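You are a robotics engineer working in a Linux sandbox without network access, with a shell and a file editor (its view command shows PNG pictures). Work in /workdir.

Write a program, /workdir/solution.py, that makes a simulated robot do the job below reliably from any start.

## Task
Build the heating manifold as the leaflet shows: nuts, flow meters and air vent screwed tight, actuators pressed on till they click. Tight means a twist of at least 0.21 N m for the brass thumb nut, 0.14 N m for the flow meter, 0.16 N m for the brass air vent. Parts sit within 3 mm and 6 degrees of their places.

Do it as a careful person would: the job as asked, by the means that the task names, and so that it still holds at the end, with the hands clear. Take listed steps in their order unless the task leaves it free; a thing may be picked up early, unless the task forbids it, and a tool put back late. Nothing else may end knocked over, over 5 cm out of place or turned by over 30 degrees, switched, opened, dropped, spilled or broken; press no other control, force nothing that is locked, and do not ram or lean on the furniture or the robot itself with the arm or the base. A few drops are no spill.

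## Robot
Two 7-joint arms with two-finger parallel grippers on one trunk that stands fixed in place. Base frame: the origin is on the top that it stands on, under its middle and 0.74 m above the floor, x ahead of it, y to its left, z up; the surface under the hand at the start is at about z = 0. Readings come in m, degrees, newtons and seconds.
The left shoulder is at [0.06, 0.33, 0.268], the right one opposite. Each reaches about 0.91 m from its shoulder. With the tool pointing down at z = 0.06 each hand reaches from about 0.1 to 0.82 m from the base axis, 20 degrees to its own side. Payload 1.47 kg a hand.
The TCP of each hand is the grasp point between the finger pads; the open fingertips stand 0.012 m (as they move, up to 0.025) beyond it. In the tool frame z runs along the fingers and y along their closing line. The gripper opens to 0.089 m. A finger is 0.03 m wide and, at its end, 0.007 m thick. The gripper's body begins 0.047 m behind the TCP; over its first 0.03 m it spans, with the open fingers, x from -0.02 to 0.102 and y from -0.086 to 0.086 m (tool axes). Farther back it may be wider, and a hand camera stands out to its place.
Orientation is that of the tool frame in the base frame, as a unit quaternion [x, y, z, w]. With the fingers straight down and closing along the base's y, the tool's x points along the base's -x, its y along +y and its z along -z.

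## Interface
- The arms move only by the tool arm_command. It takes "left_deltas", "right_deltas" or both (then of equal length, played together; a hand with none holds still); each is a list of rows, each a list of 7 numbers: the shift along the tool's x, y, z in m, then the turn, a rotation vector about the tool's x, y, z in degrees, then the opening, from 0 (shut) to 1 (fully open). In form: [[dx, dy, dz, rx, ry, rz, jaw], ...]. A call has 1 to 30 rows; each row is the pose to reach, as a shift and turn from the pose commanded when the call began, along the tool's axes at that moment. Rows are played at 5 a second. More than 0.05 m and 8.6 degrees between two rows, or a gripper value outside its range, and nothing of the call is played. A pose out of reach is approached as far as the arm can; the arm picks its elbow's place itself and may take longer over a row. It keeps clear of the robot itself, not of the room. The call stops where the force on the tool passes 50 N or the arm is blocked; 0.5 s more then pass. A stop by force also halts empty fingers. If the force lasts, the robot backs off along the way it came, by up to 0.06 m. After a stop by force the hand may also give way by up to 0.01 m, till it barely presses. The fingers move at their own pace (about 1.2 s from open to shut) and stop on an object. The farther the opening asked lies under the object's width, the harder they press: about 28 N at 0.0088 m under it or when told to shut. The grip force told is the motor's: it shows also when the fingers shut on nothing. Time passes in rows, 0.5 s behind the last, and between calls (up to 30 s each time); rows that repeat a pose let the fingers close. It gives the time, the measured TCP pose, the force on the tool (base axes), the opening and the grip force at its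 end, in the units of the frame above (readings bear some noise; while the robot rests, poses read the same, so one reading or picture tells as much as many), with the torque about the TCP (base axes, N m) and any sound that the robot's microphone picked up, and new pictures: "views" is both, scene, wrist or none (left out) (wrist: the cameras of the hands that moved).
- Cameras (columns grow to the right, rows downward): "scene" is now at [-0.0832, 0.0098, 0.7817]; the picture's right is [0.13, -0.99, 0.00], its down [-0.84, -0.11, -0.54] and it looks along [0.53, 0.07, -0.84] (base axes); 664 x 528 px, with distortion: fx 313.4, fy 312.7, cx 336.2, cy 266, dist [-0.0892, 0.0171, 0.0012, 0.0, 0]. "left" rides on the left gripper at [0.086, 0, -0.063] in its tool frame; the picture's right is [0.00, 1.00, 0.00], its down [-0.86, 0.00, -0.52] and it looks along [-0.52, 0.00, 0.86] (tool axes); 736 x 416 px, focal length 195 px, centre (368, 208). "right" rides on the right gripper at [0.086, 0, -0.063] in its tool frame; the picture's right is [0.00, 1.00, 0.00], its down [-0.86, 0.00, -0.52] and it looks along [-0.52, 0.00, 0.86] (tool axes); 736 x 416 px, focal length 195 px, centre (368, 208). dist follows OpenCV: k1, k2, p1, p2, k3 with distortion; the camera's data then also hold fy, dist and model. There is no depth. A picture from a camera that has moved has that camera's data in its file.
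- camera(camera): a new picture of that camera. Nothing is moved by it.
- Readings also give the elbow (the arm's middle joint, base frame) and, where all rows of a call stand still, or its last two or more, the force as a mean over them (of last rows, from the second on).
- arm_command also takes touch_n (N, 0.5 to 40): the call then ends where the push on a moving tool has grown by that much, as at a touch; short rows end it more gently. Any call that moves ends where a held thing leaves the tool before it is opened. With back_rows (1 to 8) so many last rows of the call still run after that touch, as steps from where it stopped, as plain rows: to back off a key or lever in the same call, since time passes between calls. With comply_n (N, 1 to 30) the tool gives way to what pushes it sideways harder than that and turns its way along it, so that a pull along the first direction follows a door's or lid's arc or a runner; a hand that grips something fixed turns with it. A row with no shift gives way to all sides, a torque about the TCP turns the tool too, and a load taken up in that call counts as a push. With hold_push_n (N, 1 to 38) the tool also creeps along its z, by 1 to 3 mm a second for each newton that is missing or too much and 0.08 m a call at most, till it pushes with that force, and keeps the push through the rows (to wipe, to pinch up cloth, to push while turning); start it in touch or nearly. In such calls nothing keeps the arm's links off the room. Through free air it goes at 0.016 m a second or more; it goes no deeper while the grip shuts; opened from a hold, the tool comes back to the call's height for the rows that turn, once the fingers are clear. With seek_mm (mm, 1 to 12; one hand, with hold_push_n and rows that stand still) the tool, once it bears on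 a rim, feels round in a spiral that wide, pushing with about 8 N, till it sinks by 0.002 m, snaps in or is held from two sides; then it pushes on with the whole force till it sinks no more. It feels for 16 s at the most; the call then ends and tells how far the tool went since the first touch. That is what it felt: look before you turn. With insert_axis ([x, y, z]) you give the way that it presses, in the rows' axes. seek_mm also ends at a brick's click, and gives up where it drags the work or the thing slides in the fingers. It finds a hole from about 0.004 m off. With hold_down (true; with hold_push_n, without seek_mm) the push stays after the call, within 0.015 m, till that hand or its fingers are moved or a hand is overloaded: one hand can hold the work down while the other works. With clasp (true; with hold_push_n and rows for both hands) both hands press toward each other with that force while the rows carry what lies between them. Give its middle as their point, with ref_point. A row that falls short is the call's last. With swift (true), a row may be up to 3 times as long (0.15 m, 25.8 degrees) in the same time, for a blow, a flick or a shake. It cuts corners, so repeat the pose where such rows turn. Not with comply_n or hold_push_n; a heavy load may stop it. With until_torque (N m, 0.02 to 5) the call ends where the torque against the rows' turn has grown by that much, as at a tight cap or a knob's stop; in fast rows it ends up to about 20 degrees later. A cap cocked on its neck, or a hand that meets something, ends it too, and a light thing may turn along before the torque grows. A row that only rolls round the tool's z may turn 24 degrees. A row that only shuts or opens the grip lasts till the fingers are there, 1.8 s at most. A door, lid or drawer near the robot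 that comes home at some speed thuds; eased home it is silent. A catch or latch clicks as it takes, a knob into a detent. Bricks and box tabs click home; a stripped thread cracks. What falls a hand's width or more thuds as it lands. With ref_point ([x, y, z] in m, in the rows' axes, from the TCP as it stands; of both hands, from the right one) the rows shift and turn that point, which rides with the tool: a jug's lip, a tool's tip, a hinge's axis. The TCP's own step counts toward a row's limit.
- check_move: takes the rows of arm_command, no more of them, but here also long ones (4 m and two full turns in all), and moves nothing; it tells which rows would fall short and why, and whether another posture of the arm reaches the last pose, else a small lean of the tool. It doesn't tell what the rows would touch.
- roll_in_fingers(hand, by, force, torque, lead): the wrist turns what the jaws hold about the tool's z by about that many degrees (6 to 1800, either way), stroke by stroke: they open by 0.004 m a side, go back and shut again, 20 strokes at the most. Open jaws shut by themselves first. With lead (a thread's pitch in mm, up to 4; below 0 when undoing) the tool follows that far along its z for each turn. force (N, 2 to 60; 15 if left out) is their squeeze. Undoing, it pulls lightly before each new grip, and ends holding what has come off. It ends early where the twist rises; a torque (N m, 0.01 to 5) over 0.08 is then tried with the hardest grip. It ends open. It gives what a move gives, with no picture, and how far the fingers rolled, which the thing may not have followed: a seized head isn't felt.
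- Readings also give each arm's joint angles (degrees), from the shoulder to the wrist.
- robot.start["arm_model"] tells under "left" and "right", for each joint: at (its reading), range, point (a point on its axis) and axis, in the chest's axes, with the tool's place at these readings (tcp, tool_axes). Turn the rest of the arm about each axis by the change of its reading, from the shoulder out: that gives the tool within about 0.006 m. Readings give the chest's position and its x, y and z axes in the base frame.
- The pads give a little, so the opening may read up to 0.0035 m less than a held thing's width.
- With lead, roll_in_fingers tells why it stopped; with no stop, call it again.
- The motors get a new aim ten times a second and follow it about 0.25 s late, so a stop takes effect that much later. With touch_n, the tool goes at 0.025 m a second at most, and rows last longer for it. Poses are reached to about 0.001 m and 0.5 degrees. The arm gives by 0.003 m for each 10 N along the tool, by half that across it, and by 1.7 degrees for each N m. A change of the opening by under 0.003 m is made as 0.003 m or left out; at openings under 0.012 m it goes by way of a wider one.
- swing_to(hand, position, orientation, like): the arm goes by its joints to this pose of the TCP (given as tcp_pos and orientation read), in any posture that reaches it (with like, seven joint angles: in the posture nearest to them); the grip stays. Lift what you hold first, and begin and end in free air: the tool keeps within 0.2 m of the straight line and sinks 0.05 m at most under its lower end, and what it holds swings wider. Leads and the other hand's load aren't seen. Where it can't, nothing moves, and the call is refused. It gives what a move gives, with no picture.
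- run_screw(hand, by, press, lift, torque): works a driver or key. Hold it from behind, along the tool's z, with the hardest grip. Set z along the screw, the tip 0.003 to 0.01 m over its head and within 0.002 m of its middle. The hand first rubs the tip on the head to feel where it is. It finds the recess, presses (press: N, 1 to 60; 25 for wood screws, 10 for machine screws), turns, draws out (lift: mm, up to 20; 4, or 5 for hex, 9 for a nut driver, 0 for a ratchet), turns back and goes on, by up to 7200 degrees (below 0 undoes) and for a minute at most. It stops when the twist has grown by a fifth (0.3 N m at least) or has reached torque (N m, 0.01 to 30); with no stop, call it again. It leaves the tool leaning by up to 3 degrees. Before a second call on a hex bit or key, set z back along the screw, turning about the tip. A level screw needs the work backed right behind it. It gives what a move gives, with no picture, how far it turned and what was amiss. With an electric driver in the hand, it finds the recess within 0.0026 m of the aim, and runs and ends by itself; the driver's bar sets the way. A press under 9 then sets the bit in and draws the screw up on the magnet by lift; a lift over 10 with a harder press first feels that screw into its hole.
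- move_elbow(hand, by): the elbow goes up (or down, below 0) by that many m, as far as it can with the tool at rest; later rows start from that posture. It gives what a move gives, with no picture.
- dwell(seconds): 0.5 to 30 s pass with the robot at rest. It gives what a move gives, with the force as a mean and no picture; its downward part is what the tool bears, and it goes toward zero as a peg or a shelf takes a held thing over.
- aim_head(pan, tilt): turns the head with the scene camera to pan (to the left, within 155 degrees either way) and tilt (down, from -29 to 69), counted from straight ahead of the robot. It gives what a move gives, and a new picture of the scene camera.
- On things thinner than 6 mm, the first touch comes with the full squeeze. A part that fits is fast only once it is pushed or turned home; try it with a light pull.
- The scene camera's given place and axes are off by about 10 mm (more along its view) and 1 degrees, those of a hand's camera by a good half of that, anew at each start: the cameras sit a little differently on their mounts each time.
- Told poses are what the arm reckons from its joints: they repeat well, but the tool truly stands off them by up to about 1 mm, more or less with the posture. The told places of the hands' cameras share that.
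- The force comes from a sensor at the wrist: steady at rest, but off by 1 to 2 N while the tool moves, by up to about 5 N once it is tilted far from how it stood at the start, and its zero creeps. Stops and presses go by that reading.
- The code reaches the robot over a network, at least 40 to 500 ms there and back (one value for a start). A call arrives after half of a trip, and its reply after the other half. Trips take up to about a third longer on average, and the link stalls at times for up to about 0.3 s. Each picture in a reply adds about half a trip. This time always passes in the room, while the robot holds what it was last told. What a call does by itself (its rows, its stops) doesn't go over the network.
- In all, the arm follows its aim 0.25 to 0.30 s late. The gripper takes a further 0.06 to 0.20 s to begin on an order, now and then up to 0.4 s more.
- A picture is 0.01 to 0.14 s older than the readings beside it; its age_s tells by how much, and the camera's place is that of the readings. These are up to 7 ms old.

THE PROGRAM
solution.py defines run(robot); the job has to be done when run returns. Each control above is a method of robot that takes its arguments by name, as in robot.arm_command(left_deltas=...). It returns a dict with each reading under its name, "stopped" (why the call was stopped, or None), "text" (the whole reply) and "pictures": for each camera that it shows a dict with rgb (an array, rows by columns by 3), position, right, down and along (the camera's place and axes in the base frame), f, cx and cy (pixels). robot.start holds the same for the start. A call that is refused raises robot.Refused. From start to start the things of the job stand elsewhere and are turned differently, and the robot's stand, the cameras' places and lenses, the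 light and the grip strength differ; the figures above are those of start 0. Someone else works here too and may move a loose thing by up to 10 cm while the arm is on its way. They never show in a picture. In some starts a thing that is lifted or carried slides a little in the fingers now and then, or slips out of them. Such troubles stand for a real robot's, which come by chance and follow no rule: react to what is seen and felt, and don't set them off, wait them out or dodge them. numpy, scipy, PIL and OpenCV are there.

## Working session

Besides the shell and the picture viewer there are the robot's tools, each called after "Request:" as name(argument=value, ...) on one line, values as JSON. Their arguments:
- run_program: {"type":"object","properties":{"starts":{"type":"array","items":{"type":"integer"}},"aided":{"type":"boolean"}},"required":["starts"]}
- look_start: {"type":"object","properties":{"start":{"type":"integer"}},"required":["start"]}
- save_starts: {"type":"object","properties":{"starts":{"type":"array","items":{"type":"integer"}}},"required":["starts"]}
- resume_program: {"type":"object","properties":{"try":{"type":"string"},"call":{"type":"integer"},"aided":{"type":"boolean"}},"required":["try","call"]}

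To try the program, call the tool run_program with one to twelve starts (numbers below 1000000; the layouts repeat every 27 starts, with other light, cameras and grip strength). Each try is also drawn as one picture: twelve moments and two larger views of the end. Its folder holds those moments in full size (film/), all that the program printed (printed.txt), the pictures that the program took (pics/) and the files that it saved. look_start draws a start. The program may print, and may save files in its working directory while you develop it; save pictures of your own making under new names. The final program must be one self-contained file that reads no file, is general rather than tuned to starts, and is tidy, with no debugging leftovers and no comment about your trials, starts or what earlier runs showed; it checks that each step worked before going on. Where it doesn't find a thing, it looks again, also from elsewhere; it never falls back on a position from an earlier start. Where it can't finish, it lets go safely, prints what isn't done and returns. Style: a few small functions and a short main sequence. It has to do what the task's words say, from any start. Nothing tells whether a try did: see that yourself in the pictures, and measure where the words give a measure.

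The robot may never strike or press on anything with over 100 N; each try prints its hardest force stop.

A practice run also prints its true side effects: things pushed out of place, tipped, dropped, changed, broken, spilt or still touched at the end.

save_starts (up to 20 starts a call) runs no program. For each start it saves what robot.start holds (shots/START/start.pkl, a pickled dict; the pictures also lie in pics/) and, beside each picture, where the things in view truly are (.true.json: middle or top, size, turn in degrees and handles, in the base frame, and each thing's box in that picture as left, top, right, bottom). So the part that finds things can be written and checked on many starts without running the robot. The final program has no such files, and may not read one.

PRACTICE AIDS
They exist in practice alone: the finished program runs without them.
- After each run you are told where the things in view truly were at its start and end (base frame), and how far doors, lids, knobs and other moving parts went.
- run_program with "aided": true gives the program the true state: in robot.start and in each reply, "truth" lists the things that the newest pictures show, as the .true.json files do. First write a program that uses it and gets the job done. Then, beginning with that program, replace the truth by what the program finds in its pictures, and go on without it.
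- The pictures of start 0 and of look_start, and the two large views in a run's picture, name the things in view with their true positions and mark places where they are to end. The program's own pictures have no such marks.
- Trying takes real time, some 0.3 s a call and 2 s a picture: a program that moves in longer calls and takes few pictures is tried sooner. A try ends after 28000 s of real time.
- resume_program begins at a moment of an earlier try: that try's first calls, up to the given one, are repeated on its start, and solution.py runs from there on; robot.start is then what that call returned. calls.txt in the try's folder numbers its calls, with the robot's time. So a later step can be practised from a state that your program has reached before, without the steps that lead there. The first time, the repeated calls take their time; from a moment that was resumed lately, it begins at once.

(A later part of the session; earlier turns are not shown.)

```bash
cd /workdir; cat dev/p2_see.py
```

```text
# ---------------------------------------------------------------- pictures

CAMERA = Pose([0.086, 0, -0.063], np.array([[0, 1, 0], [-0.8557, 0, -0.5175], [-0.5175, 0, 0.8557]]).T)
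MAT_TINT = np.array([-0.3, 0.21, 0.0])

# Each look is a mixture over log(red / green), log(green / blue) and log(brightness / that of the mat):
# share, three means, three spreads.
LOOKS = {
    "mat": [(0.8, -0.3, 0.21, 0.0, 0.06, 0.05, 0.2), (0.2, -0.25, 0.2, -0.5, 0.1, 0.08, 0.4)],
    "wood": [(0.8, 0.28, 0.47, 0.55, 0.05, 0.08, 0.25), (0.2, 0.28, 0.45, 0.0, 0.08, 0.12, 0.4)],
    "red": [(1.0, 1.0, 0.1, -0.2, 0.35, 0.2, 0.5)],
    "blue": [(1.0, -0.5, -0.5, 0.1, 0.25, 0.2, 0.5)],
    "brass": [(0.85, 0.3, 0.9, 0.1, 0.15, 0.35, 0.7), (0.15, 0.05, 0.3, 1.1, 0.08, 0.2, 0.3)],
    "white": [(1.0, 0.07, 0.09, 0.9, 0.06, 0.07, 0.35)],
    "grey": [(1.0, 0.03, 0.03, 0.3, 0.07, 0.08, 0.6)],
    "steel": [(1.0, 0.03, 0.03, 0.4, 0.08, 0.1, 0.6)],
    "black": [(1.0, 0.05, 0.1, -0.7, 0.15, 0.15, 0.45)],
    "clear": [(1.0, 0.05, 0.1, -0.1, 0.2, 0.15, 0.45)],
    "plate": [(1.0, -0.04, -0.07, 0.1, 0.05, 0.05, 0.3)],
}
TINT_LOW, TINT_STEP, TINT_BINS = np.array([-1.2, -1.2, -2.0]), np.array([0.04, 0.04, 0.125]), (80, 80, 32)


def evidence_table():
    """For each tint and look: the log odds of that look against the bare bench. The last row says nothing."""
    tints = TINT_LOW + TINT_STEP * (np.indices(TINT_BINS).reshape(3, -1).T + 0.5)
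    odds = {}
    for look, blobs in LOOKS.items():
        odds[look] = 0.004 + sum(share * np.exp(-0.5 * (((tints - blob[:3]) / blob[3:]) ** 2).sum(1)) / np.prod(blob[3:]) / 15.75
                                 for share, *blob in blobs)
    bench = 0.45 * (odds["mat"] + odds["wood"]) + 0.1 * np.mean(list(odds.values()), 0)
    table = np.clip(np.log(np.array(list(odds.values())) / bench), -2.5, 2.0).T
    return np.vstack([table, np.zeros(len(LOOKS))]).astype(np.float32)


EVIDENCE = evidence_table()


def sample(image, uv):
    flat = np.ascontiguousarray(uv.reshape(-1, 2), np.float32)
    count = len(flat)
    flat = np.resize(flat, (count // 1024 + 1, 1024, 2))
    values = cv2.remap(image, flat, None, cv2.INTER_LINEAR, borderMode=cv2.BORDER_REPLICATE)
    return values.reshape(-1, *image.shape[2:])[:count].reshape(*uv.shape[:-1], *image.shape[2:])


def balanced_tints(rgb):
    """Each pixel's tint, with the colour cast and the exposure taken from the mat."""
    logs = np.log(cv2.GaussianBlur(rgb.astype(np.float32), (0, 0), 0.7) + 4)
    tints = logs @ np.array([[1, 0, 1 / 3], [-1, 1, 1 / 3], [0, -1, 1 / 3]], np.float32)
    mat = tints[(np.abs(tints[..., :2] - MAT_TINT[:2]) < 0.15).all(-1)]
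    return tints - (np.median(mat, axis=0) - MAT_TINT if len(mat) > 3000 else [0, 0, 4.25])


class Thing:
    def __init__(self, kind, pose, shape=None):
        self.kind, self.shape, self.pose = kind, shape or SHAPES[kind], pose
        self.mounted = False

    @property
    def middle(self):
        return self.pose(self.shape.middle)

    @property
    def corners(self):
        return self.pose(self.shape.corners)

    def distance(self, points):
        return self.shape.distance(self.pose.local(points))

    def at(self, pose):
        return Thing(self.kind, pose, self.shape)

    def moved(self, turn=np.eye(3), shift=0.0):
        """The thing turned about its middle and shifted."""
        return self.at(Pose(self.middle + shift + turn @ (self.pose.p - self.middle), turn @ self.pose.R))

    def hides(self, points, eye, slack=0.3 * MM):
        points, eye = self.pose.local(points), self.pose.local(eye)
        near = np.linalg.norm(np.cross(self.shape.middle - eye, unit(points - eye)), axis=1) < self.shape.reach + 3 * MM
        if near.any():
            near[near] = self.shape.hides(points[near], eye, slack)
        return near


def edge_field(tones):
    """For each pixel, how clearly an edge peaks there, as a vector at twice the angle of its normal (length to 127)."""
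    gx, gy = (cv2.Sobel(tones, -1, k, 1 - k, scale=0.25) for k in (1, 0))
    xx, yy, xy = (cv2.GaussianBlur(product.sum(-1), (0, 0), 0.6) for product in (gx * gx, gy * gy, gx * gy))
    peak = cv2.dilate(xx + yy, np.ones((3, 3))) + 0.06 ** 2
    return (127 * np.stack([xx - yy, 2 * xy], -1) / peak[..., None]).astype(np.int8)


class Picture:
    """A hand camera's picture; `mount` is how the camera truly sits, from where it is told to be."""

    def __init__(self, data, opening, mount):
        axes = np.array([data["right"], data["down"], data["along"]]).T
        self.told = Pose(data["position"], Rotation.from_matrix(axes).as_matrix())
        self.tool, self.camera = self.told @ CAMERA.inv(), self.told @ mount
        self.focal, self.centre = data["f"], np.array([data["cx"], data["cy"]]) - 0.5
        self.rgb, self.size = data["rgb"], np.array(data["rgb"].shape[1::-1])
        self.field = edge_field(self.tones(self.rgb))
        bins = ((balanced_tints(self.rgb) - TINT_LOW) / TINT_STEP).astype(int)
        self.tints = np.ravel_multi_index(np.moveaxis(bins, -1, 0), TINT_BINS, mode="clip").astype(np.int32)
        self.hand = Thing("hand", self.tool, hand_shape(round(opening, 3), round(opening, 3)))
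        self.background = np.zeros(self.tints.shape, np.float32)

    @staticmethod
    def tones(rgb):
        """Colours on a scale where a change of hue counts for more than one of brightness."""
        logs = np.log(rgb.astype(np.float32) + 25)
        return logs - 0.72 * logs.mean(-1, keepdims=True)

    def project(self, points, camera=None):
        q = (camera or self.camera).local(points)
        return self.centre + self.focal * q[..., :2] / np.maximum(q[..., 2:], 1e-3)

    def rays(self, uv):
        q = (np.asarray(uv) - self.centre) / self.focal
        return unit(np.concatenate([q, np.ones_like(q[..., :1])], -1) @ self.camera.R.T)

    def shows(self, points, others=()):
        """Which points are in the picture and behind neither the hand nor one of the other things."""
        uv = self.project(points)
        shown = ((uv > 3) & (uv < self.size - 4)).all(-1)
        low = shown & (uv[:, 1] > 215)
        if low.any():
            shown[low] = ~self.hand.hides(points[low], self.camera.p, -MM)
        for other in others:
            shown &= ~other.hides(points, self.camera.p)
        return shown

    def unexplained(self, known):
        """The tints, blanked where the hand or a known thing is seen."""
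        uv = np.stack(np.meshgrid(*(np.arange(1.5, side, 4) for side in self.size)), -1)
        shown = self.shows(self.camera.p + self.rays(uv.reshape(-1, 2)), known).reshape(uv.shape[:2])
        return np.where(shown.repeat(4, 0).repeat(4, 1)[:self.size[1], :self.size[0]], self.tints, -1)

    def explain(self, things):
        """Discounts the colours and edges that these things account for, as they speak for nothing that lies on them."""
        masks, edges = {look: np.zeros(self.tints.shape, np.uint8) for look in LOOKS}, np.zeros(self.field.shape, np.float32)
        for thing in things:
            for uv, (nx, ny) in zip(*self.outline(thing, things)[1:]):
                ends = np.rint(uv + np.outer((-4, 4), (-ny, nx))).astype(int).tolist()
                cv2.line(edges, *ends, (nx * nx - ny * ny, 2 * nx * ny), 4)
            points = thing.pose(thing.shape.points)
            shown = self.shows(points, things)
            radii = 1.2 * thing.shape.spacing * self.focal / self.camera.local(points[shown])[:, 2] + 1
            for uv, radius, look in zip(self.project(points[shown]), radii, thing.shape.looks[shown]):
                cv2.circle(masks[look], np.rint(uv).astype(int).tolist(), int(radius), 1, -1)
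        self.background = np.maximum(0, (EVIDENCE[self.tints] * np.stack(list(masks.values()), -1)).max(-1))
        self.field = (self.field - edges * np.maximum((self.field * edges).sum(-1, keepdims=True), 0)).astype(np.int8)

    def lookup(self, image, points):
        u, v = np.moveaxis(np.clip(np.rint(self.project(points)), 0, self.size - 1).astype(int), -1, 0)
        return image[v, u]

    def outline(self, thing, others=()):
        """The thing's edges that show: their points in its frame, and their places and normals in the picture."""
        points, tangents = thing.shape.outline(thing.pose.local(self.camera.p))
        uv = self.project(thing.pose(points))
        along = self.project(thing.pose(points + tangents * MM)) - uv
        length = np.linalg.norm(along, axis=1) * self.camera.local(thing.pose(points))[:, 2] / self.focal
        keep = self.shows(thing.pose(points), others) & (length > 0.3 * MM)
        return points[keep], uv[keep], unit(along[keep][:, ::-1] * [1, -1])

    def edges_near(self, uv, normals, span):
        """For each place, how far along its normal the best edge lies, and how clear that edge is (0 to 1)."""
        steps = np.arange(-span - 1, span + 1.01, 0.5)
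        lines = uv[:, None] + steps[:, None] * normals[:, None]
        sideways = normals[:, None, ::-1] * [1, -1]
        profile = self.tones(np.mean([sample(self.rgb, lines + k * sideways) for k in (-1, 0, 1)], 0))
        slope = np.linalg.norm(profile[:, 2:] - profile[:, :-2], axis=-1)
        before, here, after = slope[:, :-2], slope[:, 1:-1], slope[:, 2:]
        merit = (here >= before) * (here > after) * here / (here + 0.06) * np.exp(-(steps[2:-2] / span) ** 2)
        rows, best = np.arange(len(uv)), merit.argmax(1)
        a, b, c = before[rows, best], here[rows, best], after[rows, best]
        offset = steps[2:-2][best] + 0.25 * np.clip((a - c) / (a - 2 * b + c - 1e-9), -1, 1)
        return offset, (merit.max(1, initial=0) > 0) * b * b / (b * b + 0.04 ** 2)

    def edge_match(self, thing, others, span):
        """The thing's edge points, with the places, normals and clearness of the nearest edges in the picture."""
        points, uv, normals = self.outline(thing, others)
        offset, weight = self.edges_near(uv, normals, span)
        return points, uv + normals * offset[:, None], normals, weight

    def misses(self, match, pose, camera=None):
        points, uv, normals, _ = match
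        return ((self.project(pose(points), camera) - uv) * normals).sum(1)

    def agreement(self, thing, others, turns, shifts):
        """For each turn about its middle and shift of the thing: colour evidence, pixels covered, edge evidence, edge length."""
        shape, eye, middle = thing.shape, thing.pose.local(self.camera.p), thing.middle
        moved = lambda points: (points - middle) @ turns.transpose(0, 2, 1) + (middle + shifts)[:, None]
        way = eye - shape.points
        pixels = shape.areas * (unit(way) * shape.normals).sum(1) * self.focal ** 2 / (way * way).sum(1)
        shown = pixels > 0
        shown[shown] = ~shape.hides(shape.points[shown], eye)
        points = thing.pose(shape.points[shown])
        pixels = pixels[shown] * self.shows(points, others)
        own = self.shows(points + 0.1 * unit(points - self.camera.p),
                         [other for other in others if other.kind in PARTS and not other.mounted])
        colours = EVIDENCE[self.lookup(self.tints, moved(points)), [list(LOOKS).index(look) for look in shape.looks[shown]]]
        colours = np.maximum(colours - self.lookup(self.background, moved(points)), -2.5)
        points, _, normals = self.outline(thing, others)
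        nx, ny = normals.T
        edges = (self.lookup(self.field, moved(thing.pose(points))) * np.c_[nx * nx - ny * ny, 2 * nx * ny]).sum((1, 2)) / 127
        spacing = shape.spacing * self.focal / np.linalg.norm(eye - shape.middle)
        return np.array(np.broadcast_arrays(np.where(own, colours, np.minimum(colours, 0)) @ pixels, pixels.sum(),
                                            edges * spacing, len(points) * spacing))


# ---------------------------------------------------------------- fitting shapes to pictures

def robust_step(misses, weights, x, leeway, span):
    """One Gauss-Newton step on the misses (pixels); `leeway` is how far each parameter may plausibly be from 0."""
    now = misses(x)
    J = np.stack([(misses(x + step) - now) / 1e-5 for step in np.eye(len(x)) * 1e-5], 1)
    stiffness, step = np.diag(2.0 / np.asarray(leeway, float) ** 2), 0 * x
    for scale in (0.6 * span, 0.3 * span, 0.3 * span, 0.25 * span):
        w = weights / (1 + ((now + J @ step) / scale) ** 2) ** 2
        step = np.linalg.solve(J.T @ (J * w[:, None]) + stiffness, -J.T @ (w * now) - stiffness @ x)
    return x + step


def align(things, pictures, others, pivot, leeway, spans, focus=np.inf):
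    """The motion about the pivot that lays the things' edges on those of the pictures; edges within the focus count most."""
    x = np.zeros(6)
    motion = lambda y: pivot.nudged(y) @ pivot.inv()
    for span in spans:
        moved = [thing.at(motion(x) @ thing.pose) for thing in things]
        matches = [(picture, thing, picture.edge_match(now, [*others, *(other for other in moved if other is not now)], span))
                   for picture in pictures for thing, now in zip(things, moved)]
        misses = lambda y: np.concatenate([picture.misses(match, motion(y) @ thing.pose) for picture, thing, match in matches])
        weights = [match[-1] / (1 + (np.linalg.norm(thing.pose(match[0]) - pivot.p, axis=1) / focus) ** 2)
                   for _, thing, match in matches]
        x = robust_step(misses, np.concatenate(weights), x, leeway, span)
    return motion(x)


def fit(thing, pictures, others=(), leeway=(0.008, 0.008, 0.004, 0.3, 0.3, 0.3), spans=(4, 3, 3, 2, 2), axes=np.eye(3)):
    """The thing, shifted along and turned about the given axes till its edges lie on those of the pictures."""
    return thing.at(align([thing], pictures, others, Pose(thing.middle, axes), leeway, spans) @ thing.pose)


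def likeness(thing, pictures, others=(), turns=np.eye(3)[None], shifts=np.zeros((1, 3))):
    """How well the colours (-2.5 to 2) and the edges (-1 to 1) of the pictures agree with the thing."""
    colours, pixels, edges, length = sum(picture.agreement(thing, others, turns, shifts) for picture in pictures)
    return colours / (pixels + 30), edges / (length + 15)


def settle(thing, pictures, others, spread, axes=np.eye(3), shares=(1.0, 0.8, 0.55, 0.35)):
    """The thing, moved to the best pose nearby by trying many at a time in a narrowing spread."""
    dice = np.random.default_rng(0)
    for share in shares:
        steps = dice.normal(size=(150, 6)) * spread * share
        steps = np.c_[steps[:, :3] @ axes.T, steps[:, 3:] @ axes.T]
        colours, edges = likeness(thing, pictures, others, Rotation.from_rotvec(steps[:, 3:]).as_matrix(), steps[:, :3])
        step = steps[np.argsort(colours + 2 * edges)[-4:]].mean(0)
        thing = thing.moved(Rotation.from_rotvec(step[3:]).as_matrix(), step[:3])
    return thing


def joint_likeness(things, pictures, others, motions):
    """How well the pictures agree with several things that have made each of these motions together."""
    turns, total = np.array([motion.R for motion in motions]), 0
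< truncated lines 270-283 >
...ings, pictures, others, motions).argmax()]))
    return long if np.diff(joint_likeness(things, pictures, others, [short, long])) > 0.08 else short


def best_views(thing, pictures, others=(), count=3):
    points = thing.pose(thing.shape.points[::len(thing.shape.points) // 20])
    worth = [picture.shows(points, others).mean()
             / max(np.linalg.norm(picture.camera.p - thing.middle), 1.3 * thing.shape.reach) ** 3
             for picture in pictures]
    return [pictures[k] for k in np.argsort(worth)[::-1][:count] if worth[k] > 0.15 * max(worth) or worth[k] == max(worth)]


def rough_base(picture):
    """Where the base seems to stand in one picture, whose camera may sit well off its told place."""
    survey = Survey([picture], [], (0.15, -0.35), (0.68, 0.35), lambda grid: [(MAT_TOP, True)])
    guesses = survey.candidates("base", RESTS["base"], 1)
    if not guesses:
        raise Trouble("the base is not in view")
    shifts = np.stack(np.meshgrid(*[np.arange(-30, 31, 5) * MM] * 3), -1).reshape(-1, 3)
    stripes = Thing("stripes", guesses[0].pose)
    best = np.argsort(likeness(stripes, [picture], [], np.eye(3)[None], shifts)[0])[-3:]
    fits = [fit(settle(guesses[0].moved(shift=shift), [picture], [], [0.003] * 3 + [0.008] * 3), [picture],
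                leeway=[0.02] * 3 + [0.03] * 3, spans=(4, 3, 2, 2)) for shift in shifts[best]]
    return max(fits, key=lambda base: likeness(base, [picture])[1][0])


def calibrate(pictures):
    """The camera's mount and the base's pose, from pictures of the base taken from several sides."""
    alone = [rough_base(picture) for picture in pictures]
    matches = [(picture, picture.edge_match(base, [], 2)) for picture, base in zip(pictures, alone)]
    base = Pose([*np.mean([thing.pose.p for thing in alone], 0)[:2], PLATE_TOP])
    misses = lambda y: np.concatenate([picture.misses(match, base.nudged(y[6:]), picture.told.nudged(y[:6]))
                                       for picture, match in matches])
    weights, x = np.concatenate([match[-1] for _, match in matches]), np.zeros(12)
    for span in (40, 10, 3, 2, 2):
        x = robust_step(misses, weights, x, [0.006] * 3 + [0.01] * 3 + [0.03, 0.03, 1e-4, 1e-4, 1e-4, 0.02], span)
    return Pose().nudged(x[:6]), base.nudged(x[6:]), np.median(np.abs(misses(x)))


# ---------------------------------------------------------------- finding things

class Survey:
    """The colour evidence of several pictures, gathered on level grids over a patch of the bench.

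    `floors` gives, for the grid, the heights on which things may rest, each with the cells where that is so.
    """
    LEVEL = 6 * MM

    def __init__(self, pictures, known, low, high, floors, cell=3 * MM):
        self.cell = cell
        self.views = [(picture, picture.unexplained(known)) for picture in pictures]
        self.grid = np.stack(np.meshgrid(*(np.arange(a, b, cell) for a, b in zip(low, high)), 0.0, indexing="ij"), -1)[:, :, 0]
        self.floors, self.levels = floors(self.grid), {}

    def level(self, k):
        if k not in self.levels:
            points = self.grid + Z * k * self.LEVEL
            total, weights = np.zeros((*points.shape[:2], len(LOOKS)), np.float32), 1.0
            for picture, tints in self.views:
                seen, way = picture.lookup(tints, points), picture.camera.p - points
                weight = ((seen >= 0) * way[..., 2] ** 2 / (way * way).sum(-1) ** 2.5).astype(np.float32)[..., None]
                evidence = np.maximum(EVIDENCE[seen] - picture.lookup(picture.background, points)[..., None], -2.5)
                total, weights = total + weight * evidence, weights + weight
            self.levels[k] = np.ascontiguousarray(np.moveaxis(total / weights, -1, 0))
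        return self.levels[k]

    def scores(self, shape, pose):
        """For each cell, the evidence for the shape's upper side, less that for more of the same around it."""
        points, shares, looks = shape.upper_side(pose)
        around = np.vstack([points[::3] + (5 * MM + 1.4 * shape.spacing) * way for way in (X, Y, -X, -Y)])
        bare = shape.distance(pose.local(around)) > 5.5 * MM
        looks = np.array([list(LOOKS).index(look) for look in looks])
        points, looks = np.vstack([points, around[bare]]), np.r_[looks, np.tile(looks[::3], 4)[bare]]
        shares = np.r_[shares, np.full(bare.sum(), -0.6 / max(bare.sum(), 1))]
        cells, which = np.unique(np.c_[np.rint(points / [self.cell, self.cell, self.LEVEL]).astype(int), looks],
                                 axis=0, return_inverse=True)
        rows, columns = self.grid.shape[:2]
        total = np.zeros((rows, columns), np.float32)
        for (i, j, k, look), share in zip(cells, np.bincount(which.ravel(), shares).astype(np.float32)):
            if abs(i) < rows and abs(j) < columns:
                total[max(-i, 0):rows - max(i, 0), max(-j, 0):columns - max(j, 0)] += \
                    share * self.level(k)[look, max(i, 0):rows + min(i, 0), max(j, 0):columns + min(j, 0)]
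        return total

    def candidates(self, kind, rests, count):
        """The likeliest places of a thing of this kind, in each of the given ways to rest."""
        shape, found = SHAPES[kind], []
        for rest, headings in rests:
            best, choice, poses = np.full(self.grid.shape[:2], -9.0), np.zeros(self.grid.shape[:2], int), {}
            for n, (heading, (z, cells)) in enumerate(itertools.product(headings, self.floors)):
                R = spin(Z, heading) @ rest
                poses[n] = Pose(Z * (z - (shape.corners @ R[2]).min()) - R @ shape.middle * [1, 1, 0], R)
                scores = np.where(cells, self.scores(shape, poses[n]), -9.0)
                choice[scores > best], best = n, np.maximum(best, scores)
            peaks = np.argwhere((best == cv2.dilate(best, np.ones((5, 5)))) & (best > 0.5))
            for i, j in sorted(peaks, key=lambda cell: -best[tuple(cell)])[:count]:
                found.append((best[i, j], Thing(kind, poses[choice[i, j]].shifted(self.grid[i, j]))))
        return [thing for _, thing in sorted(found, key=lambda item: -item[0])]


class AssemblySurvey(Survey):
    """A survey for parts that have fallen on the assembly. A strap, being steel on steel, is looked for by its long edges."""
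    LINES = np.array([[[x, y, 0] for x in range(-60, 61, 15)] for y in (-10, 10, 0)]) * MM

    def __init__(self, pictures, known, low, high, cell):
        super().__init__(pictures, known, low, high, lambda grid: [(z, True) for z in np.arange(0.015, 0.115, 0.012)], cell)

    @staticmethod
    def axes(beams):
        return Rotation.from_euler("ZY", beams[:, 3:], degrees=True).as_matrix()

    def beam_scores(self, beams, blur):
        """For each beam (place, heading, slope): how well its sides fall on edges, with steel between them."""
        points, total = np.einsum("nij,abj->nabi", self.axes(beams), self.LINES, optimize=True) + beams[:, None, None, :3], 0
        for picture, tints in self.views:
            field = cv2.GaussianBlur(picture.field * (tints >= 0)[..., None] * np.float32(blur / 127), (0, 0), blur)
            dx, dy = unit(picture.project(points[:, 2, -1]) - picture.project(points[:, 2, 0])).T
            edges = np.einsum("nabk,nk->na", picture.lookup(field, points[:, :2]), np.c_[dy * dy - dx * dx, -2 * dx * dy]) / 9
            steel = EVIDENCE[picture.lookup(tints, points[:, 2]), list(LOOKS).index("steel")]
            total = total + np.sqrt(np.maximum(edges, 0)).sum(1) + 0.6 * np.minimum(steel, 0.5).mean(1)
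        return total

    def candidates(self, kind, rests, count):
        if kind != "strap":
            return super().candidates(kind, rests, count)
        dice, low, high = np.random.default_rng(0), (*self.grid[0, 0, :2], 0.03, 0, -40), (*self.grid[-1, -1, :2], 0.115, 180, 40)
        beams = dice.uniform(low, high, (200000, 5))
        beams = beams[np.argsort(np.concatenate([self.beam_scores(part, 2.5) for part in np.split(beams, 10)]))[-400:]]
        for share in np.geomspace(1, 0.25, 8):
            steps = dice.normal(size=(len(beams), 40, 5)) * share * (0.012, 0.002, 0.005, 2, 6) * (np.arange(40) > 0)[:, None]
            steps[..., :3] = steps[..., :3] @ self.axes(beams).transpose(0, 2, 1)
            trials = beams[:, None] + steps
            scores = self.beam_scores(trials.reshape(-1, 5), 2.5 * share + 0.3).reshape(len(beams), -1)
            beams = trials[np.arange(len(beams)), scores.argmax(1)]
        beams, found = beams[np.argsort(-scores.max(1))], []
        for beam, R in zip(beams, self.axes(beams)):
            strap = Thing(kind, Pose(beam[:3], R) @ Pose(Z * -0.010))
            if len(found) < count + 3 and all(np.mean(other.distance(strap.corners) < 0.01) < 0.5 for other in found):
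                found.append(strap)
        return found


def stranded(thing):
    """Whether this is a strap that lies up on other steel, where its colour says little."""
    return thing.kind == "strap" and thing.middle[2] > 0.035


def merit(thing, pictures, others):
    colour, edges = likeness(thing, pictures, others)
    colour = colour + 0.3 * stranded(thing)
    limits = [] if thing.kind in BARS else [11 * edges[0] - 2.2, 6 * colour[0] - 1.5]
    return min([colour[0] + 3 * edges[0] - 1.2 - 0.5 * (thing.kind in BARS)] + limits) * thing.shape.areas.sum() ** 0.5


def lowered(thing, ground):
    corners = thing.corners
    return thing.moved(shift=Z * (ground(corners) - corners[:, 2]).max())


def at_rest(thing, ground):
    """The thing laid down in the nearest of the ways it can rest on level ground."""
    up = thing.pose.R[2]
    facing = spin(Z, np.degrees(np.arctan2(up[1], -up[0])) * -(thing.kind in ROUND))
    rests = [facing @ rest[2] for rest, _ in RESTS[thing.kind] + TUMBLED.get(thing.kind, [])
             if abs(angle(rest[2], Z) - LEANING) > 1]
    return lowered(thing.moved(turn_onto(thing.pose.R @ max(rests, key=up.dot), Z)), ground)


def identified(bar, pictures, known, doubt=0.03):
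    """The bar with the colour, the direction and the side up that the pictures bear out best; in doubt it stays as it is."""
    options = [Thing(kind, bar.pose @ Pose(R=spin(Z, turn) @ spin(X, roll)))
               for kind in BARS for turn in (0, 180) for roll in (0, 180)]
    return max([bar, *options], key=lambda option: np.ravel(likeness(option, pictures, known)) @ [1, 2] + doubt * (option is bar))


def sighted(part, pictures, known):
    """A mounted part as the pictures show it. A bar may lie some way along its slots, or the wrong way round."""
    axes = part.pose.R
    if part.kind in BARS:
        shifts = np.arange(-20, 20.1, 0.5)[:, None] * MM * axes[:, 0]
        colours, edges = likeness(part, pictures, known, shifts=shifts)
        part = identified(part.moved(shift=shifts[np.argmax(colours + 2 * edges)]), pictures, known)
    leeway = (0.0005, 0.0005, 0.002, 1e-5, 1e-5, 1e-5) if part.kind in ROUND else (0.004, 0.001, 0.002, 0.02, 0.02, 0.05)
    return fit(part, pictures, known, leeway, axes=axes)


def squared(bar, pictures, known):
    """The bar without a slight roll, which glare on its chamfers can feign."""
    roll = np.degrees(np.arctan2(*bar.pose.R[2, 1:]))
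    if abs(roll) > 10:
        return bar
    return fit(bar.at(bar.pose @ Pose(R=spin(X, -roll))), pictures, known,
               (0.008, 0.008, 0.004, 0.003, 0.1, 0.1), (3, 2, 2), bar.pose.R)


def polished(guess, views, known, ground):
    """The guess fitted to the views. A thing that lies may be turned another way; one that has nothing to lean on rests level."""
    judge = lambda thing: merit(thing, views, known)
    spread, axes, starts = np.r_[0.003, 0.003, 0.002, np.array([0.005, 0.005, 0.007]) / guess.shape.reach], np.eye(3), [guess]
    if guess.kind not in ROUND:
        spread, axes = np.array([0.003, 0.003, 0.002, 0.03, 0.025, 0.035]), guess.pose.R
        rolls = (-22, -11, 11, 22) if guess.kind in BARS else (-60, -30, 30, 60, 90) if stranded(guess) else ()
        starts += [guess.moved(spin(axes[:, 0], roll)) for roll in rolls]
        spread = spread * ((2, 1, 1.5, 5, 1.5, 1) if stranded(guess) else 1)
    elif abs(guess.pose.axis[2]) < 0.5:
        turns = range(0, 360, 45) if guess.kind in ("actuator", "vent") else (0, 180)
        starts = [settle(guess.moved(spin(Z, turn)), views[:2], known, spread * [1, 1, 0.5, 0.3, 0.3, 1], shares=(1.0, 0.7))
                  for turn in turns]
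        starts = sorted(starts, key=judge)[-2:]
    elif guess.kind == "actuator":
        starts.append(guess.moved(spin(X, 180)))
    free = max((fit(settle(start, views, known, spread, axes), views, known, spans=(3, 2, 2)) for start in starts), key=judge)
    if guess.kind in BARS:
        free = squared(fit(identified(free, views, known), views, known, spans=(3, 2, 2)), views, known)
    level, propped = at_rest(free, ground), any(other.distance(free.corners).min() < 3 * MM for other in known)
    level = level.moved(shift=Z * propped * max(0.0, free.middle[2] - level.middle[2]))
    level = fit(level, views, known, (0.008, 0.008, 0.003 if propped else 0.0005, 0.003, 0.003, 0.3), (3, 2, 2))
    doubt = 0.08 if propped or np.ptp(ground(free.corners)) else 0.3
    return level if judge(level) > judge(free) - doubt * abs(judge(free)) else free


def find(wanted, surveys, pictures, known, ground, astray):
    """The best explanation of the surveys' pictures by at most so many things of each kind."""
    trials, found = [], []
    for (kind, count), survey in itertools.product(wanted.items(), surveys):
        for guess in survey.candidates(kind, RESTS[kind] + {**TUMBLED, **PROPPED}.get(kind, []) * (kind in astray), count + 1):
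            near = [other for other in known if other.distance(guess.middle) < guess.shape.reach + 0.12]
            views = best_views(guess, pictures, near, 5 if stranded(guess) else 3)
            if likeness(guess, views, near)[0][0] > -0.2 - 0.3 * stranded(guess):
                thing = polished(guess, views, near, ground)
                thing = identified(thing, pictures, known, doubt=0) if kind in BARS else thing
                if ground(thing.middle) >= 0 and max(view.shows(thing.corners, near).mean() for view in views) > 0.2:
                    trials.append((merit(thing, views, known), thing, views))
    while trials:
        trials.sort(key=lambda trial: trial[0])
        before, thing, views = trials.pop()
        if before < 0:
            break
        twice = any(other.kind == thing.kind and other.distance(thing.middle) < 0 for other in known + found)
        if twice or np.mean(np.min([other.distance(thing.corners) for other in known + found], 0) < -MM) > 0.15:
            continue
        now = merit(thing, views, known + found)
        if now < before - 1e-3:
            trials.append((now, thing, views))
        elif sum(other.kind == thing.kind for other in found) < wanted.get(thing.kind, 0):
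            found.append(thing)
    return found
```

```bash
cd /workdir; cat dev/p3_arm.py; cat dev/harness.py; cat tmp/mk.py; cat tmp/inj.py
```

```text
# ---------------------------------------------------------------- arms

MARGINS, WIDE_BERTH = np.array([8, 8, 8, 5.5, 8, 8, 8]), 1.1

# Points of the hand and wrist, each with the distance that the robot keeps it from its post, its columns and its shoulders.
KEEP_OFF = np.array([[0, 27, 15, 73, 99, 0], [0, -27, 15, 73, 99, 0], [0, 45, -23, 80, 109, 0], [0, -45, -23, 80, 109, 0],
                     [89, 0, -70, 56, 85, 135], [0, 0, -130, 94, 121, 190], [0, 0, -180, 94, 121, 196],
                     [0, 0, -250, 75, 100, 175]]) * MM


def clear_of_robot(tool, share=1.0):
    x, y, z = tool(KEEP_OFF[:, :3]).T
    aside = np.hypot(x - 0.06, np.abs(y) - 0.33)
    return (np.c_[np.hypot(x, y), aside, np.hypot(aside, np.maximum(0.268 - z, 0))] > share * KEEP_OFF[:, 3:]).all()


class Kinematics:
    def __init__(self, start, side):
        model, chest = start["arm_model"][side], np.array(start["chest position"])
        self.zero, self.limits = np.array(model["at"]), np.array(model["range"])
        self.points, self.axes = np.array(model["point"]) + chest, unit(np.array(model["axis"]))
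        self.tool = Pose(model["tcp"] + chest, Rotation.from_matrix(np.array(model["tool_axes"]).T).as_matrix())

    def forward(self, joints):
        """The tool's pose, and a point and the axis of each joint."""
        R, t, points, axes = np.eye(3), np.zeros(3), [], []
        for point, axis, by in zip(self.points, self.axes, np.radians(joints - self.zero)):
            points.append(R @ point + t)
            axes.append(R @ axis)
            M = cv2.Rodrigues(axis * by)[0]
            t, R = t + R @ (point - M @ point), R @ M
        return Pose(t, R) @ self.tool, np.array(points), np.array(axes)

    def solve(self, pose, joints):
        """Joint angles near the given ones, elbow up, that reach the pose; None if there are none."""
        for k in range(40):
            tool, points, axes = self.forward(joints)
            error = np.r_[pose.p - tool.p, 0.2 * rotvec(pose.R @ tool.R.T)]
            if k > 8 and np.linalg.norm(error) < 2e-4:
                return joints
            J = np.vstack([np.cross(axes, tool.p - points).T, 0.2 * axes.T])
            inverse = J.T @ np.linalg.inv(J @ J.T + 1e-4 * np.eye(6))
            upright = -0.5 * np.radians(joints[2]) * np.eye(7)[2] * (k < 8)
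            step = inverse @ (error - J @ upright) + upright
            step *= min(1.0, 0.5 / (np.abs(step).max() + 1e-9))
            joints = np.clip(joints + np.degrees(step), self.limits[:, 0] + MARGINS, self.limits[:, 1] - MARGINS)
        return None

    def wrist(self, pose):
        """About where the wrist's middle stands from the shoulder: behind the tool and a little to the robot's side."""
        behind = pose.p - 0.246 * pose.axis - self.points[0]
        across = np.array([-behind[1], behind[0], 0])
        return behind - 0.076 * unit(np.cross(pose.axis, across))

    def within_reach(self, pose):
        wrist = self.wrist(pose)
        return 0.145 < np.linalg.norm(wrist) < 0.63 and wrist[:2] @ (pose.p - self.points[0])[:2] > 0

    def eased(self, pose):
        """The pose, shifted level till the arm is neither cramped nor stretched, and well clear of the robot."""
        x, y, z = self.wrist(pose)
        level = np.clip(np.hypot(x, y), *np.sqrt(np.maximum(np.array([0.19, 0.6]) ** 2 - z * z, 0)))
        pose = pose.shifted(unit(np.array([x, y, 0])) * (level - np.hypot(x, y)))
        return next((other for other in (pose.shifted(X * by) for by in np.arange(0, 0.12, 0.005))
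                     if clear_of_robot(other, WIDE_BERTH)), pose)

    def postures(self, pose):
        """The postures, with the elbow up if may be, that reach the pose."""
        wrist = pose.p - 0.25 * pose.axis - self.points[0]
        swivel = np.degrees(np.arctan2(wrist[1], wrist[0])) * np.sign(self.axes[0, 2])
        found = []
        for roll in (-110.0, 0.0, 110.0):
            joints = self.solve(pose, np.array([swivel, 0, 0, 110, 0, 75, roll]))
            if joints is not None and all(np.abs(joints - other).max() > 20 for other in found):
                found.append(joints)
        return found

    @staticmethod
    def unmirrored(joints):
        """The shoulder has two sets of angles for each posture; this is the one with the upper arm twisted less."""
        swivel, lift, twist = joints[:3]
        return np.r_[swivel % 360 - 180, -lift, twist % 360 - 180, joints[3:]] if abs(twist) > 90 else joints

    @staticmethod
    def plain(joints):
        return abs(joints[2]) < 45 and abs(joints[4]) < 125 and joints[5] > 5


class Arm:
    def __init__(self, robot, side, clicks):
        """The clicks that are heard while this arm works are added to the given list."""
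        self.robot, self.side, self.sign = robot, side, 1 if side == "left" else -1
        self.kinematics = Kinematics(robot.start, side)
        self.mount, self.opening = Pose(), FULL_OPEN
        self.held, self.grasp, self.held_width, self.hanging = None, None, 0.0, Z
        self.clicks, self.failed = clicks, []
        self.home = Pose([0.16, 0.55 * self.sign, 0.3], pointing_down(180))
        self.take_stock()

    def ask(self, control, **arguments):
        try:
            return getattr(self.robot, control)(**arguments)
        except self.robot.Refused as refusal:
            raise Trouble(f"{control} was refused: {refusal}")

    def call(self, control, **arguments):
        """Uses a control and takes in its readings; returns why it stopped, or None."""
        self.reply = self.ask(control, **arguments)
        value = lambda name: np.array(self.reply[f"{self.side}_{name}"], float)
        self.pose = Pose(value("tcp_pos"), Rotation.from_quat(value("orientation")).as_matrix())
        self.joints = Kinematics.unmirrored(value("joint angles"))
        self.force, self.width = value("ft_force"), float(value("grip_width"))
        self.clicks += [sound for sound in ("snap", "click") if sound in self.reply.get("heard", "")]
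        if self.held and self.width < self.held_width - 4 * MM:
            kind, self.aim, self.held_width = self.held.kind, self.pose, self.width
            self.held = self.held if self.width > self.opening + 2.5 * MM else None
            raise Trouble(f"the {kind} slipped")
        return self.reply["stopped"]

    def look(self):
        return Picture(self.ask("camera", camera=self.side)["pictures"][self.side], self.width, self.mount)

    def downward(self):
        """The way in which a part would slide between the pads, in the tool's axes."""
        return unit(-self.pose.R[2] * [1, 0, 1])

    def play(self, poses, **options):
        """Plays the poses as rows; returns why it stopped early, or None."""
        while poses:
            batch, poses = poses[:30], poses[30:]
            steps = [self.aim.step_to(pose) for pose in batch]
            rows = [[*s[:3].tolist(), *np.degrees(s[3:]).tolist(), self.opening / FULL_OPEN] for s in steps]
            stopped = self.call("arm_command", **{f"{self.side}_deltas": rows}, **options)
            off = batch[-1].step_to(self.pose)
            if stopped or "hold_push_n" in options or np.linalg.norm(off[:3]) > 5 * MM or np.linalg.norm(off[3:]) > 0.06:
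                self.aim = self.pose
                return stopped or (None if "hold_push_n" in options else "it fell short")
            self.aim = batch[-1].nudged(0.3 * off)
        return None

    def line(self, goal, step=0.04, start=None):
        start = start or self.aim
        turn = rotvec(start.R.T @ goal.R)
        count = int(max(np.linalg.norm(goal.p - start.p) / step, np.degrees(np.linalg.norm(turn)) / 8)) + 1
        return [Pose(start.p + (goal.p - start.p) * k / count, start.R @ cv2.Rodrigues(turn * k / count)[0])
                for k in range(1, count + 1)]

    def follow(self, path):
        if why := self.play(path + path[-1:]):
            self.failed.append(path[-1])
            raise Trouble(f"the {self.side} arm was held up: {why}")

    def move(self, goal, step=0.03):
        self.follow(self.line(goal, step))

    def rise(self, by):
        """Goes straight up by so much, or as far as it can."""
        self.play(self.line(self.aim.shifted(Z * by), 0.01))

    def feel(self, goal, force, step=0.004):
        """Goes slowly towards the goal till something pushes back; returns how far short of it that was."""
        self.play(self.line(goal, step) + [goal], touch_n=force)
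        return np.linalg.norm(goal.p - self.pose.p)

    def grip(self, opening):
        self.opening = float(np.clip(opening, 0, FULL_OPEN))
        self.play([self.aim])

    def let_go(self, spare=0.012, rise=0.06):
        """Opens the fingers by so much and draws back along them."""
        self.held = None
        self.grip(self.width + spare)
        self.play(self.line(self.aim.back(rise), 0.02))

    def parked(self):
        return np.linalg.norm(self.aim.p - self.home.p) < 0.02

    def take_stock(self):
        """Finds out where the hand stands, and whether it still holds its part."""
        self.call("dwell", seconds=0.5)
        self.aim = self.pose

    def effort(self, pose):
        """A rough cost of working at this pose: far over on the other side, turned a long way, or where it failed before."""
        failures = sum(np.linalg.norm(pose.p - old.p) < 0.03 and (pose.R * old.R).sum() > 2.85 for old in self.failed)
        return 100 * max(0.0, 0.05 - self.sign * pose.p[1]) + 4 * np.linalg.norm(rotvec(self.aim.R.T @ pose.R)) + 60 * failures

    def strain(self, pose, back=0.0):
        """The cost of working near the end of the wrist's turn, at the pose and so far behind it; None if out of reach."""
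        if not (clear_of_robot(pose) and clear_of_robot(pose.back(back))):
            return None
        pairs = [(joints, self.kinematics.solve(pose.back(back), joints))
                 for joints in filter(Kinematics.plain, self.kinematics.postures(pose))]
        return min((1.5 * max(0, abs(near[6]) - 145, abs(far[6]) - 145) for near, far in pairs if far is not None), default=None)

    def followable(self, poses, joints):
        """How many of the poses the arm can follow from these joint angles on, and its angles then."""
        for count, pose in enumerate(poses):
            further = self.kinematics.solve(pose, joints)
            if further is None or not clear_of_robot(pose, WIDE_BERTH if pose.p[2] > 0.1 else 1.0):
                return count, joints
            joints = further
        return len(poses), joints

    def bulk(self):
        """Points of the hand and its load, in the tool's frame."""
        hand = hand_for(Pose(), min(self.width, self.opening), abs(self.width - self.opening))
        return np.vstack([body.corners for body in (hand, self.held) if body])

    def turning(self, poses, begin, end):
        """A path through the poses' places on which the tool turns as it would if the joints went evenly from begin to end."""
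        places, path, bulk = np.array([pose.p for pose in poses]), poses[:1], self.bulk()
        lowest = min((bulk @ pose.R[2]).min() for pose in (poses[0], poses[-1]))
        count = int(max(np.abs(end - begin).max() / 7, len(poses) - 1))
        for share in np.arange(1, count) / count:
            place = [np.interp(share, np.linspace(0, 1, len(places)), column) for column in places.T]
            R = self.kinematics.forward(begin + (end - begin) * share)[0].R
            pose = Pose(place, R).shifted(Z * max(0.0, lowest - (bulk @ R[2]).min()))
            path += self.line(self.kinematics.eased(pose), 0.045, path[-1])
        return path[1:] + self.line(poses[-1], 0.045, path[-1])

    def through(self, *stops):
        return [stops[0]] + [pose for a, b in zip(stops, stops[1:]) if np.linalg.norm(a.p - b.p) > MM
                             for pose in self.line(b, start=a)]

    def route(self, goal):
        """The corners of the way to the goal; a long way or a wide turn is made where the arm has room."""
        if np.linalg.norm(self.aim.p - goal.p) < 0.15 and np.linalg.norm(rotvec(self.aim.R.T @ goal.R)) < 0.6:
            return [self.aim, self.aim, goal, goal]
        roomy = lambda pose: Pose([max(pose.p[0], 0.3), self.sign * max(self.sign * pose.p[1], -0.15), pose.p[2]], pose.R)
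        return [self.aim, roomy(self.aim), roomy(goal), goal]

    def legs(self, goal, height):
        """The way to the goal in three legs (up and out, across, down), and the joint angles at the end of the second."""
        postures = self.kinematics.postures(goal)
        if not postures:
            self.failed.append(goal)
            raise Trouble(f"out of the {self.side} arm's reach")
        joints = min(postures, key=lambda other: (not Kinematics.plain(other), np.abs(other - self.joints).max()))
        up, first, last, over = (pose.shifted(Z * max(0, height - pose.p[2])) for pose in self.route(goal))
        leaving, arriving = self.through(self.aim, up, first), self.through(goal, over, last)
        (out, begin), (back, end) = self.followable(leaving[1:], self.joints), self.followable(arriving[1:], joints)
        crossing = leaving[out:] + self.through(first, last)[1:-1] + arriving[back:][::-1]
        return leaving[1:out + 1], self.turning(crossing, begin, end), arriving[:back][::-1], end

    def swing(self, goal, height):
        """Works the hand loose where it got stuck and swings it over by its joints; returns the rest of the way to the goal."""
        for way in (Z, self.sign * Y, X):
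            self.feel(self.aim.shifted(0.06 * way), 6, 0.01)
            _, across, down, end = self.legs(goal, max(height, 0.15) + 0.06)
            with contextlib.suppress(self.robot.Refused):
                self.robot.swing_to(hand=self.side, position=across[-1].p.tolist(), like=end.tolist(),
                                    orientation=Rotation.from_matrix(across[-1].R).as_quat().tolist())
                self.take_stock()
                return self.line(across[-1]) + down
        raise Trouble(f"the {self.side} arm is stuck")

    def travel(self, goal, height):
        """Rises to the height, crosses over, and comes down."""
        if abs(self.joints[2]) > 50 and abs(self.joints[1]) > 15:
            self.call("move_elbow", hand=self.side, by=0.2)
        out, across, down, _ = self.legs(goal, height)
        first, rest = (out + across + down, []) if len(across) < 8 else (out + across, down)
        if why := self.play(first + first[-1:]):
            note("STUCK", self.side, self.pose.p / MM, self.joints, "for", goal.p / MM, why)
            self.failed.append(goal)
            if "force" in why:
                raise Trouble(f"the {self.side} arm met something")
            rest = self.swing(goal, height)
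        if rest:
            self.follow(rest)
"""development wrapper: runs the built source with call logging and notes"""
import sys,time,traceback,pickle,numpy as np
sys.path.insert(0,'/workdir/dev')
from rec import Rec
import build
NAMES={'red bar':'red flow bar','blue bar':'blue return bar','strap':'clamp strap','collar':'red lock collar','nut':'brass thumb nut','meter':'flow meter','vent':'brass air vent','actuator':'white actuator'}
def launch(robot,entry='run',extra='',resume=None):
    src=build.source()+extra;open('src.py','w').write(src)
    g={'__name__':'sol'};exec(compile(src,'src.py','exec'),g)
    robot=Rec(robot);f=open('notes.txt','w');rf=open('records.pkl','wb')
    def fmt(w):
        if isinstance(w,(np.ndarray,tuple)):
            try: a=np.ravel(w).astype(float);return str(np.round(a,2 if np.abs(a).max()<2 else 1).tolist()).replace(' ','')
            except Exception: pass
        return '%.3g'%w if isinstance(w,float) else str(w).replace('\n',' | ')
    def note(*words): f.write('[%d %.0fs] '%(robot.n,robot.time)+' '.join(map(fmt,words))+'\n');f.flush()
    def seen(t):
        tilt=g['angle'](t.pose.axis,g['Z']);out='%s(%d,%d,%d|%d)'%(t.kind,*np.round(t.middle*1000),round(tilt))
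        ts=[u for u in robot.truth if u['name']==NAMES.get(t.kind,t.kind) and np.linalg.norm(u['centre']-t.middle)<0.03]
        if ts:
            u=min(ts,key=lambda u:np.linalg.norm(u['centre']-t.middle));mid=(t.corners.min(0)+t.corners.max(0))/2 if False else t.middle
            out+='{%.1f,%.1f,%.1f|%d}'%(*((u['centre']-mid)*1000),round(u['tilt']-tilt))
        return out
    P=lambda q:(q.p,q.R);T=lambda ts:[(t.kind,*P(t.pose)) for t in ts]
    def snapshot(cell):
        b=cell.bench
        return dict(n=robot.n,model=robot.start['arm_model'],chest=robot.start['chest position'],origin=P(b.origin),base=P(b.base.pose),loose=T(b.loose),
            mounted={tuple(s):T([t])[0] for s,t in b.mounted.items()},busy=cell.arms.index(cell.busy),dropped=set(cell.astray),done=[tuple(s) for s in b.fast],rolled={tuple(s):r for s,r in cell.rolled.items()},
            arms=[dict(mount=P(a.mount),opening=a.opening,width=a.width,held=a.held and (a.held.kind,*P(a.held.pose),a.held_width,dict(vars(a.grasp),pose=P(a.grasp.pose)))) for a in cell.arms])
    cur=[0];DONE=[[]];CELL=[None]
    def record(label,thing,arm):
        pickle.dump(dict(snapshot(CELL[0]),label=label,thing=T([thing])[0],side=arm.side,index=robot.index),rf);rf.flush()
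    def checkpoint(cell,k):
        if isinstance(k,int): note('=== step',len(cell.bench.fast))
        pickle.dump(snapshot(cell),open('state_%d.pkl'%robot.n,'wb'))
    st=pickle.load(open('/workdir/runs/%s/state_%s.pkl'%resume,'rb')) if resume else None
    if st: robot.start=dict(robot.start,arm_model=st['model']);robot.start['chest position']=st['chest'];robot.n=st['n']
    def remaining(steps): return [s for s in steps if not set(s)<=CELL[0].bench.fast]
    def restore(cell):
        CELL[0]=cell
        if not st: return False
        load(g,cell,st)
        return True
    g.update(remaining=remaining,checkpoint=checkpoint,restore=restore,note=note,seen=seen,record=record,ROBOT=robot)
    try: g[entry](robot)
    except Exception:
        note('EXC',traceback.format_exc());print(traceback.format_exc()[-200:])
    note('end real %.0f cpu %.0f'%(time.time()-robot.t0,time.process_time()))
def load(g,cell,st):
    Pose,Thing=g['Pose'],g['Thing'];b=cell.bench=g['Bench'](Pose(*st['origin']));b.base.pose=Pose(*st['base'])
    b.loose=[Thing(k,Pose(p,R)) for k,p,R in st['loose']];b.mounted={g['Seat'](*s):Thing(k,Pose(p,R)) for s,(k,p,R) in st['mounted'].items()}
    for a,d in zip(cell.arms,st['arms']):
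        a.mount=Pose(*d['mount']);a.opening=d['opening'];h=d['held'];a.held,a.held_width,a.grasp=(Thing(h[0],Pose(h[1],h[2])),h[3],g['Grasp'].__new__(g['Grasp'])) if h else (None,0,None)
        if h: vars(a.grasp).update(h[4],pose=Pose(*h[4]['pose']))
    if cell.arms: cell.busy=cell.arms[st['busy']]
    cell.astray=st['dropped'] if isinstance(st['dropped'],set) else set(g['PARTS']) if st['dropped'] else set();b.fast={g['Seat'](*s) for s in st['done']};cell.rolled=g['collections'].Counter({g['Seat'](*s):r for s,r in st.get('rolled',{}).items()})
    for t in b.mounted.values(): t.mounted=True
"""mk.py [run step] [entry extra-file]: writes the dev wrapper solution.py"""
import sys
a=sys.argv[1:]
res=',resume=(%r,%r)'%(a[0],a[1]) if a and a[0]!='-' else ''
ex=',%r,open(%r).read()'%(a[2],'/workdir/'+a[3]) if len(a)>2 else ''
open('/workdir/solution.py','w').write("import sys;sys.path.insert(0,'/workdir/dev')\nimport harness\ndef run(robot): harness.launch(robot%s%s)\n"%(ex,res))

# practice only: lets parts fall over the base to exercise the recovery
_play, _init, CELLS = Arm.play, Cell.__init__, []
def _cell(self, robot):
    _init(self, robot); CELLS.append(self)
Cell.__init__ = _cell
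import os, zlib
DICE = np.random.default_rng(zlib.crc32(os.getcwd().encode()))
PLAN = {}
def _inject(self, poses, **options):
    if self.held and not options and len(poses) > 3 and PLAN.get(self.held.kind) and not CELLS[0].other(self).held and self.grasp.fits:
        over = [k for k, p in enumerate(poses[:-1]) if CELLS[0].bench.on_plate(p.p, 0.0) and p.p[2] > 0.11]
        if over and PLAN[self.held.kind].pop():
            _play(self, poses[:DICE.choice(over) + 1])
            held, opening = self.held, self.opening
            note("INJECT", held.kind, self.pose.p / MM)
            self.held, self.opening = None, self.width + 0.02
            _play(self, [self.aim])
            self.held, self.opening = held, opening
            _play(self, [self.aim])
            note("INJECT FAILED")
    return _play(self, poses, **options)
Arm.play = _inject
def early(robot):
    PLAN.update({'red bar': [DICE.random() < .45], 'blue bar': [DICE.random() < .45], 'strap': [True, False, True]})
    del LEAFLET[2:]
    run(robot)
def late(robot):
    for kind in DICE.choice(['nut', 'meter', 'collar', 'vent', 'actuator', 'red thermometer'], 3, replace=False):
        PLAN[kind] = [True] + [False] * int(DICE.integers(PARTS[kind]))
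    run(robot)
```

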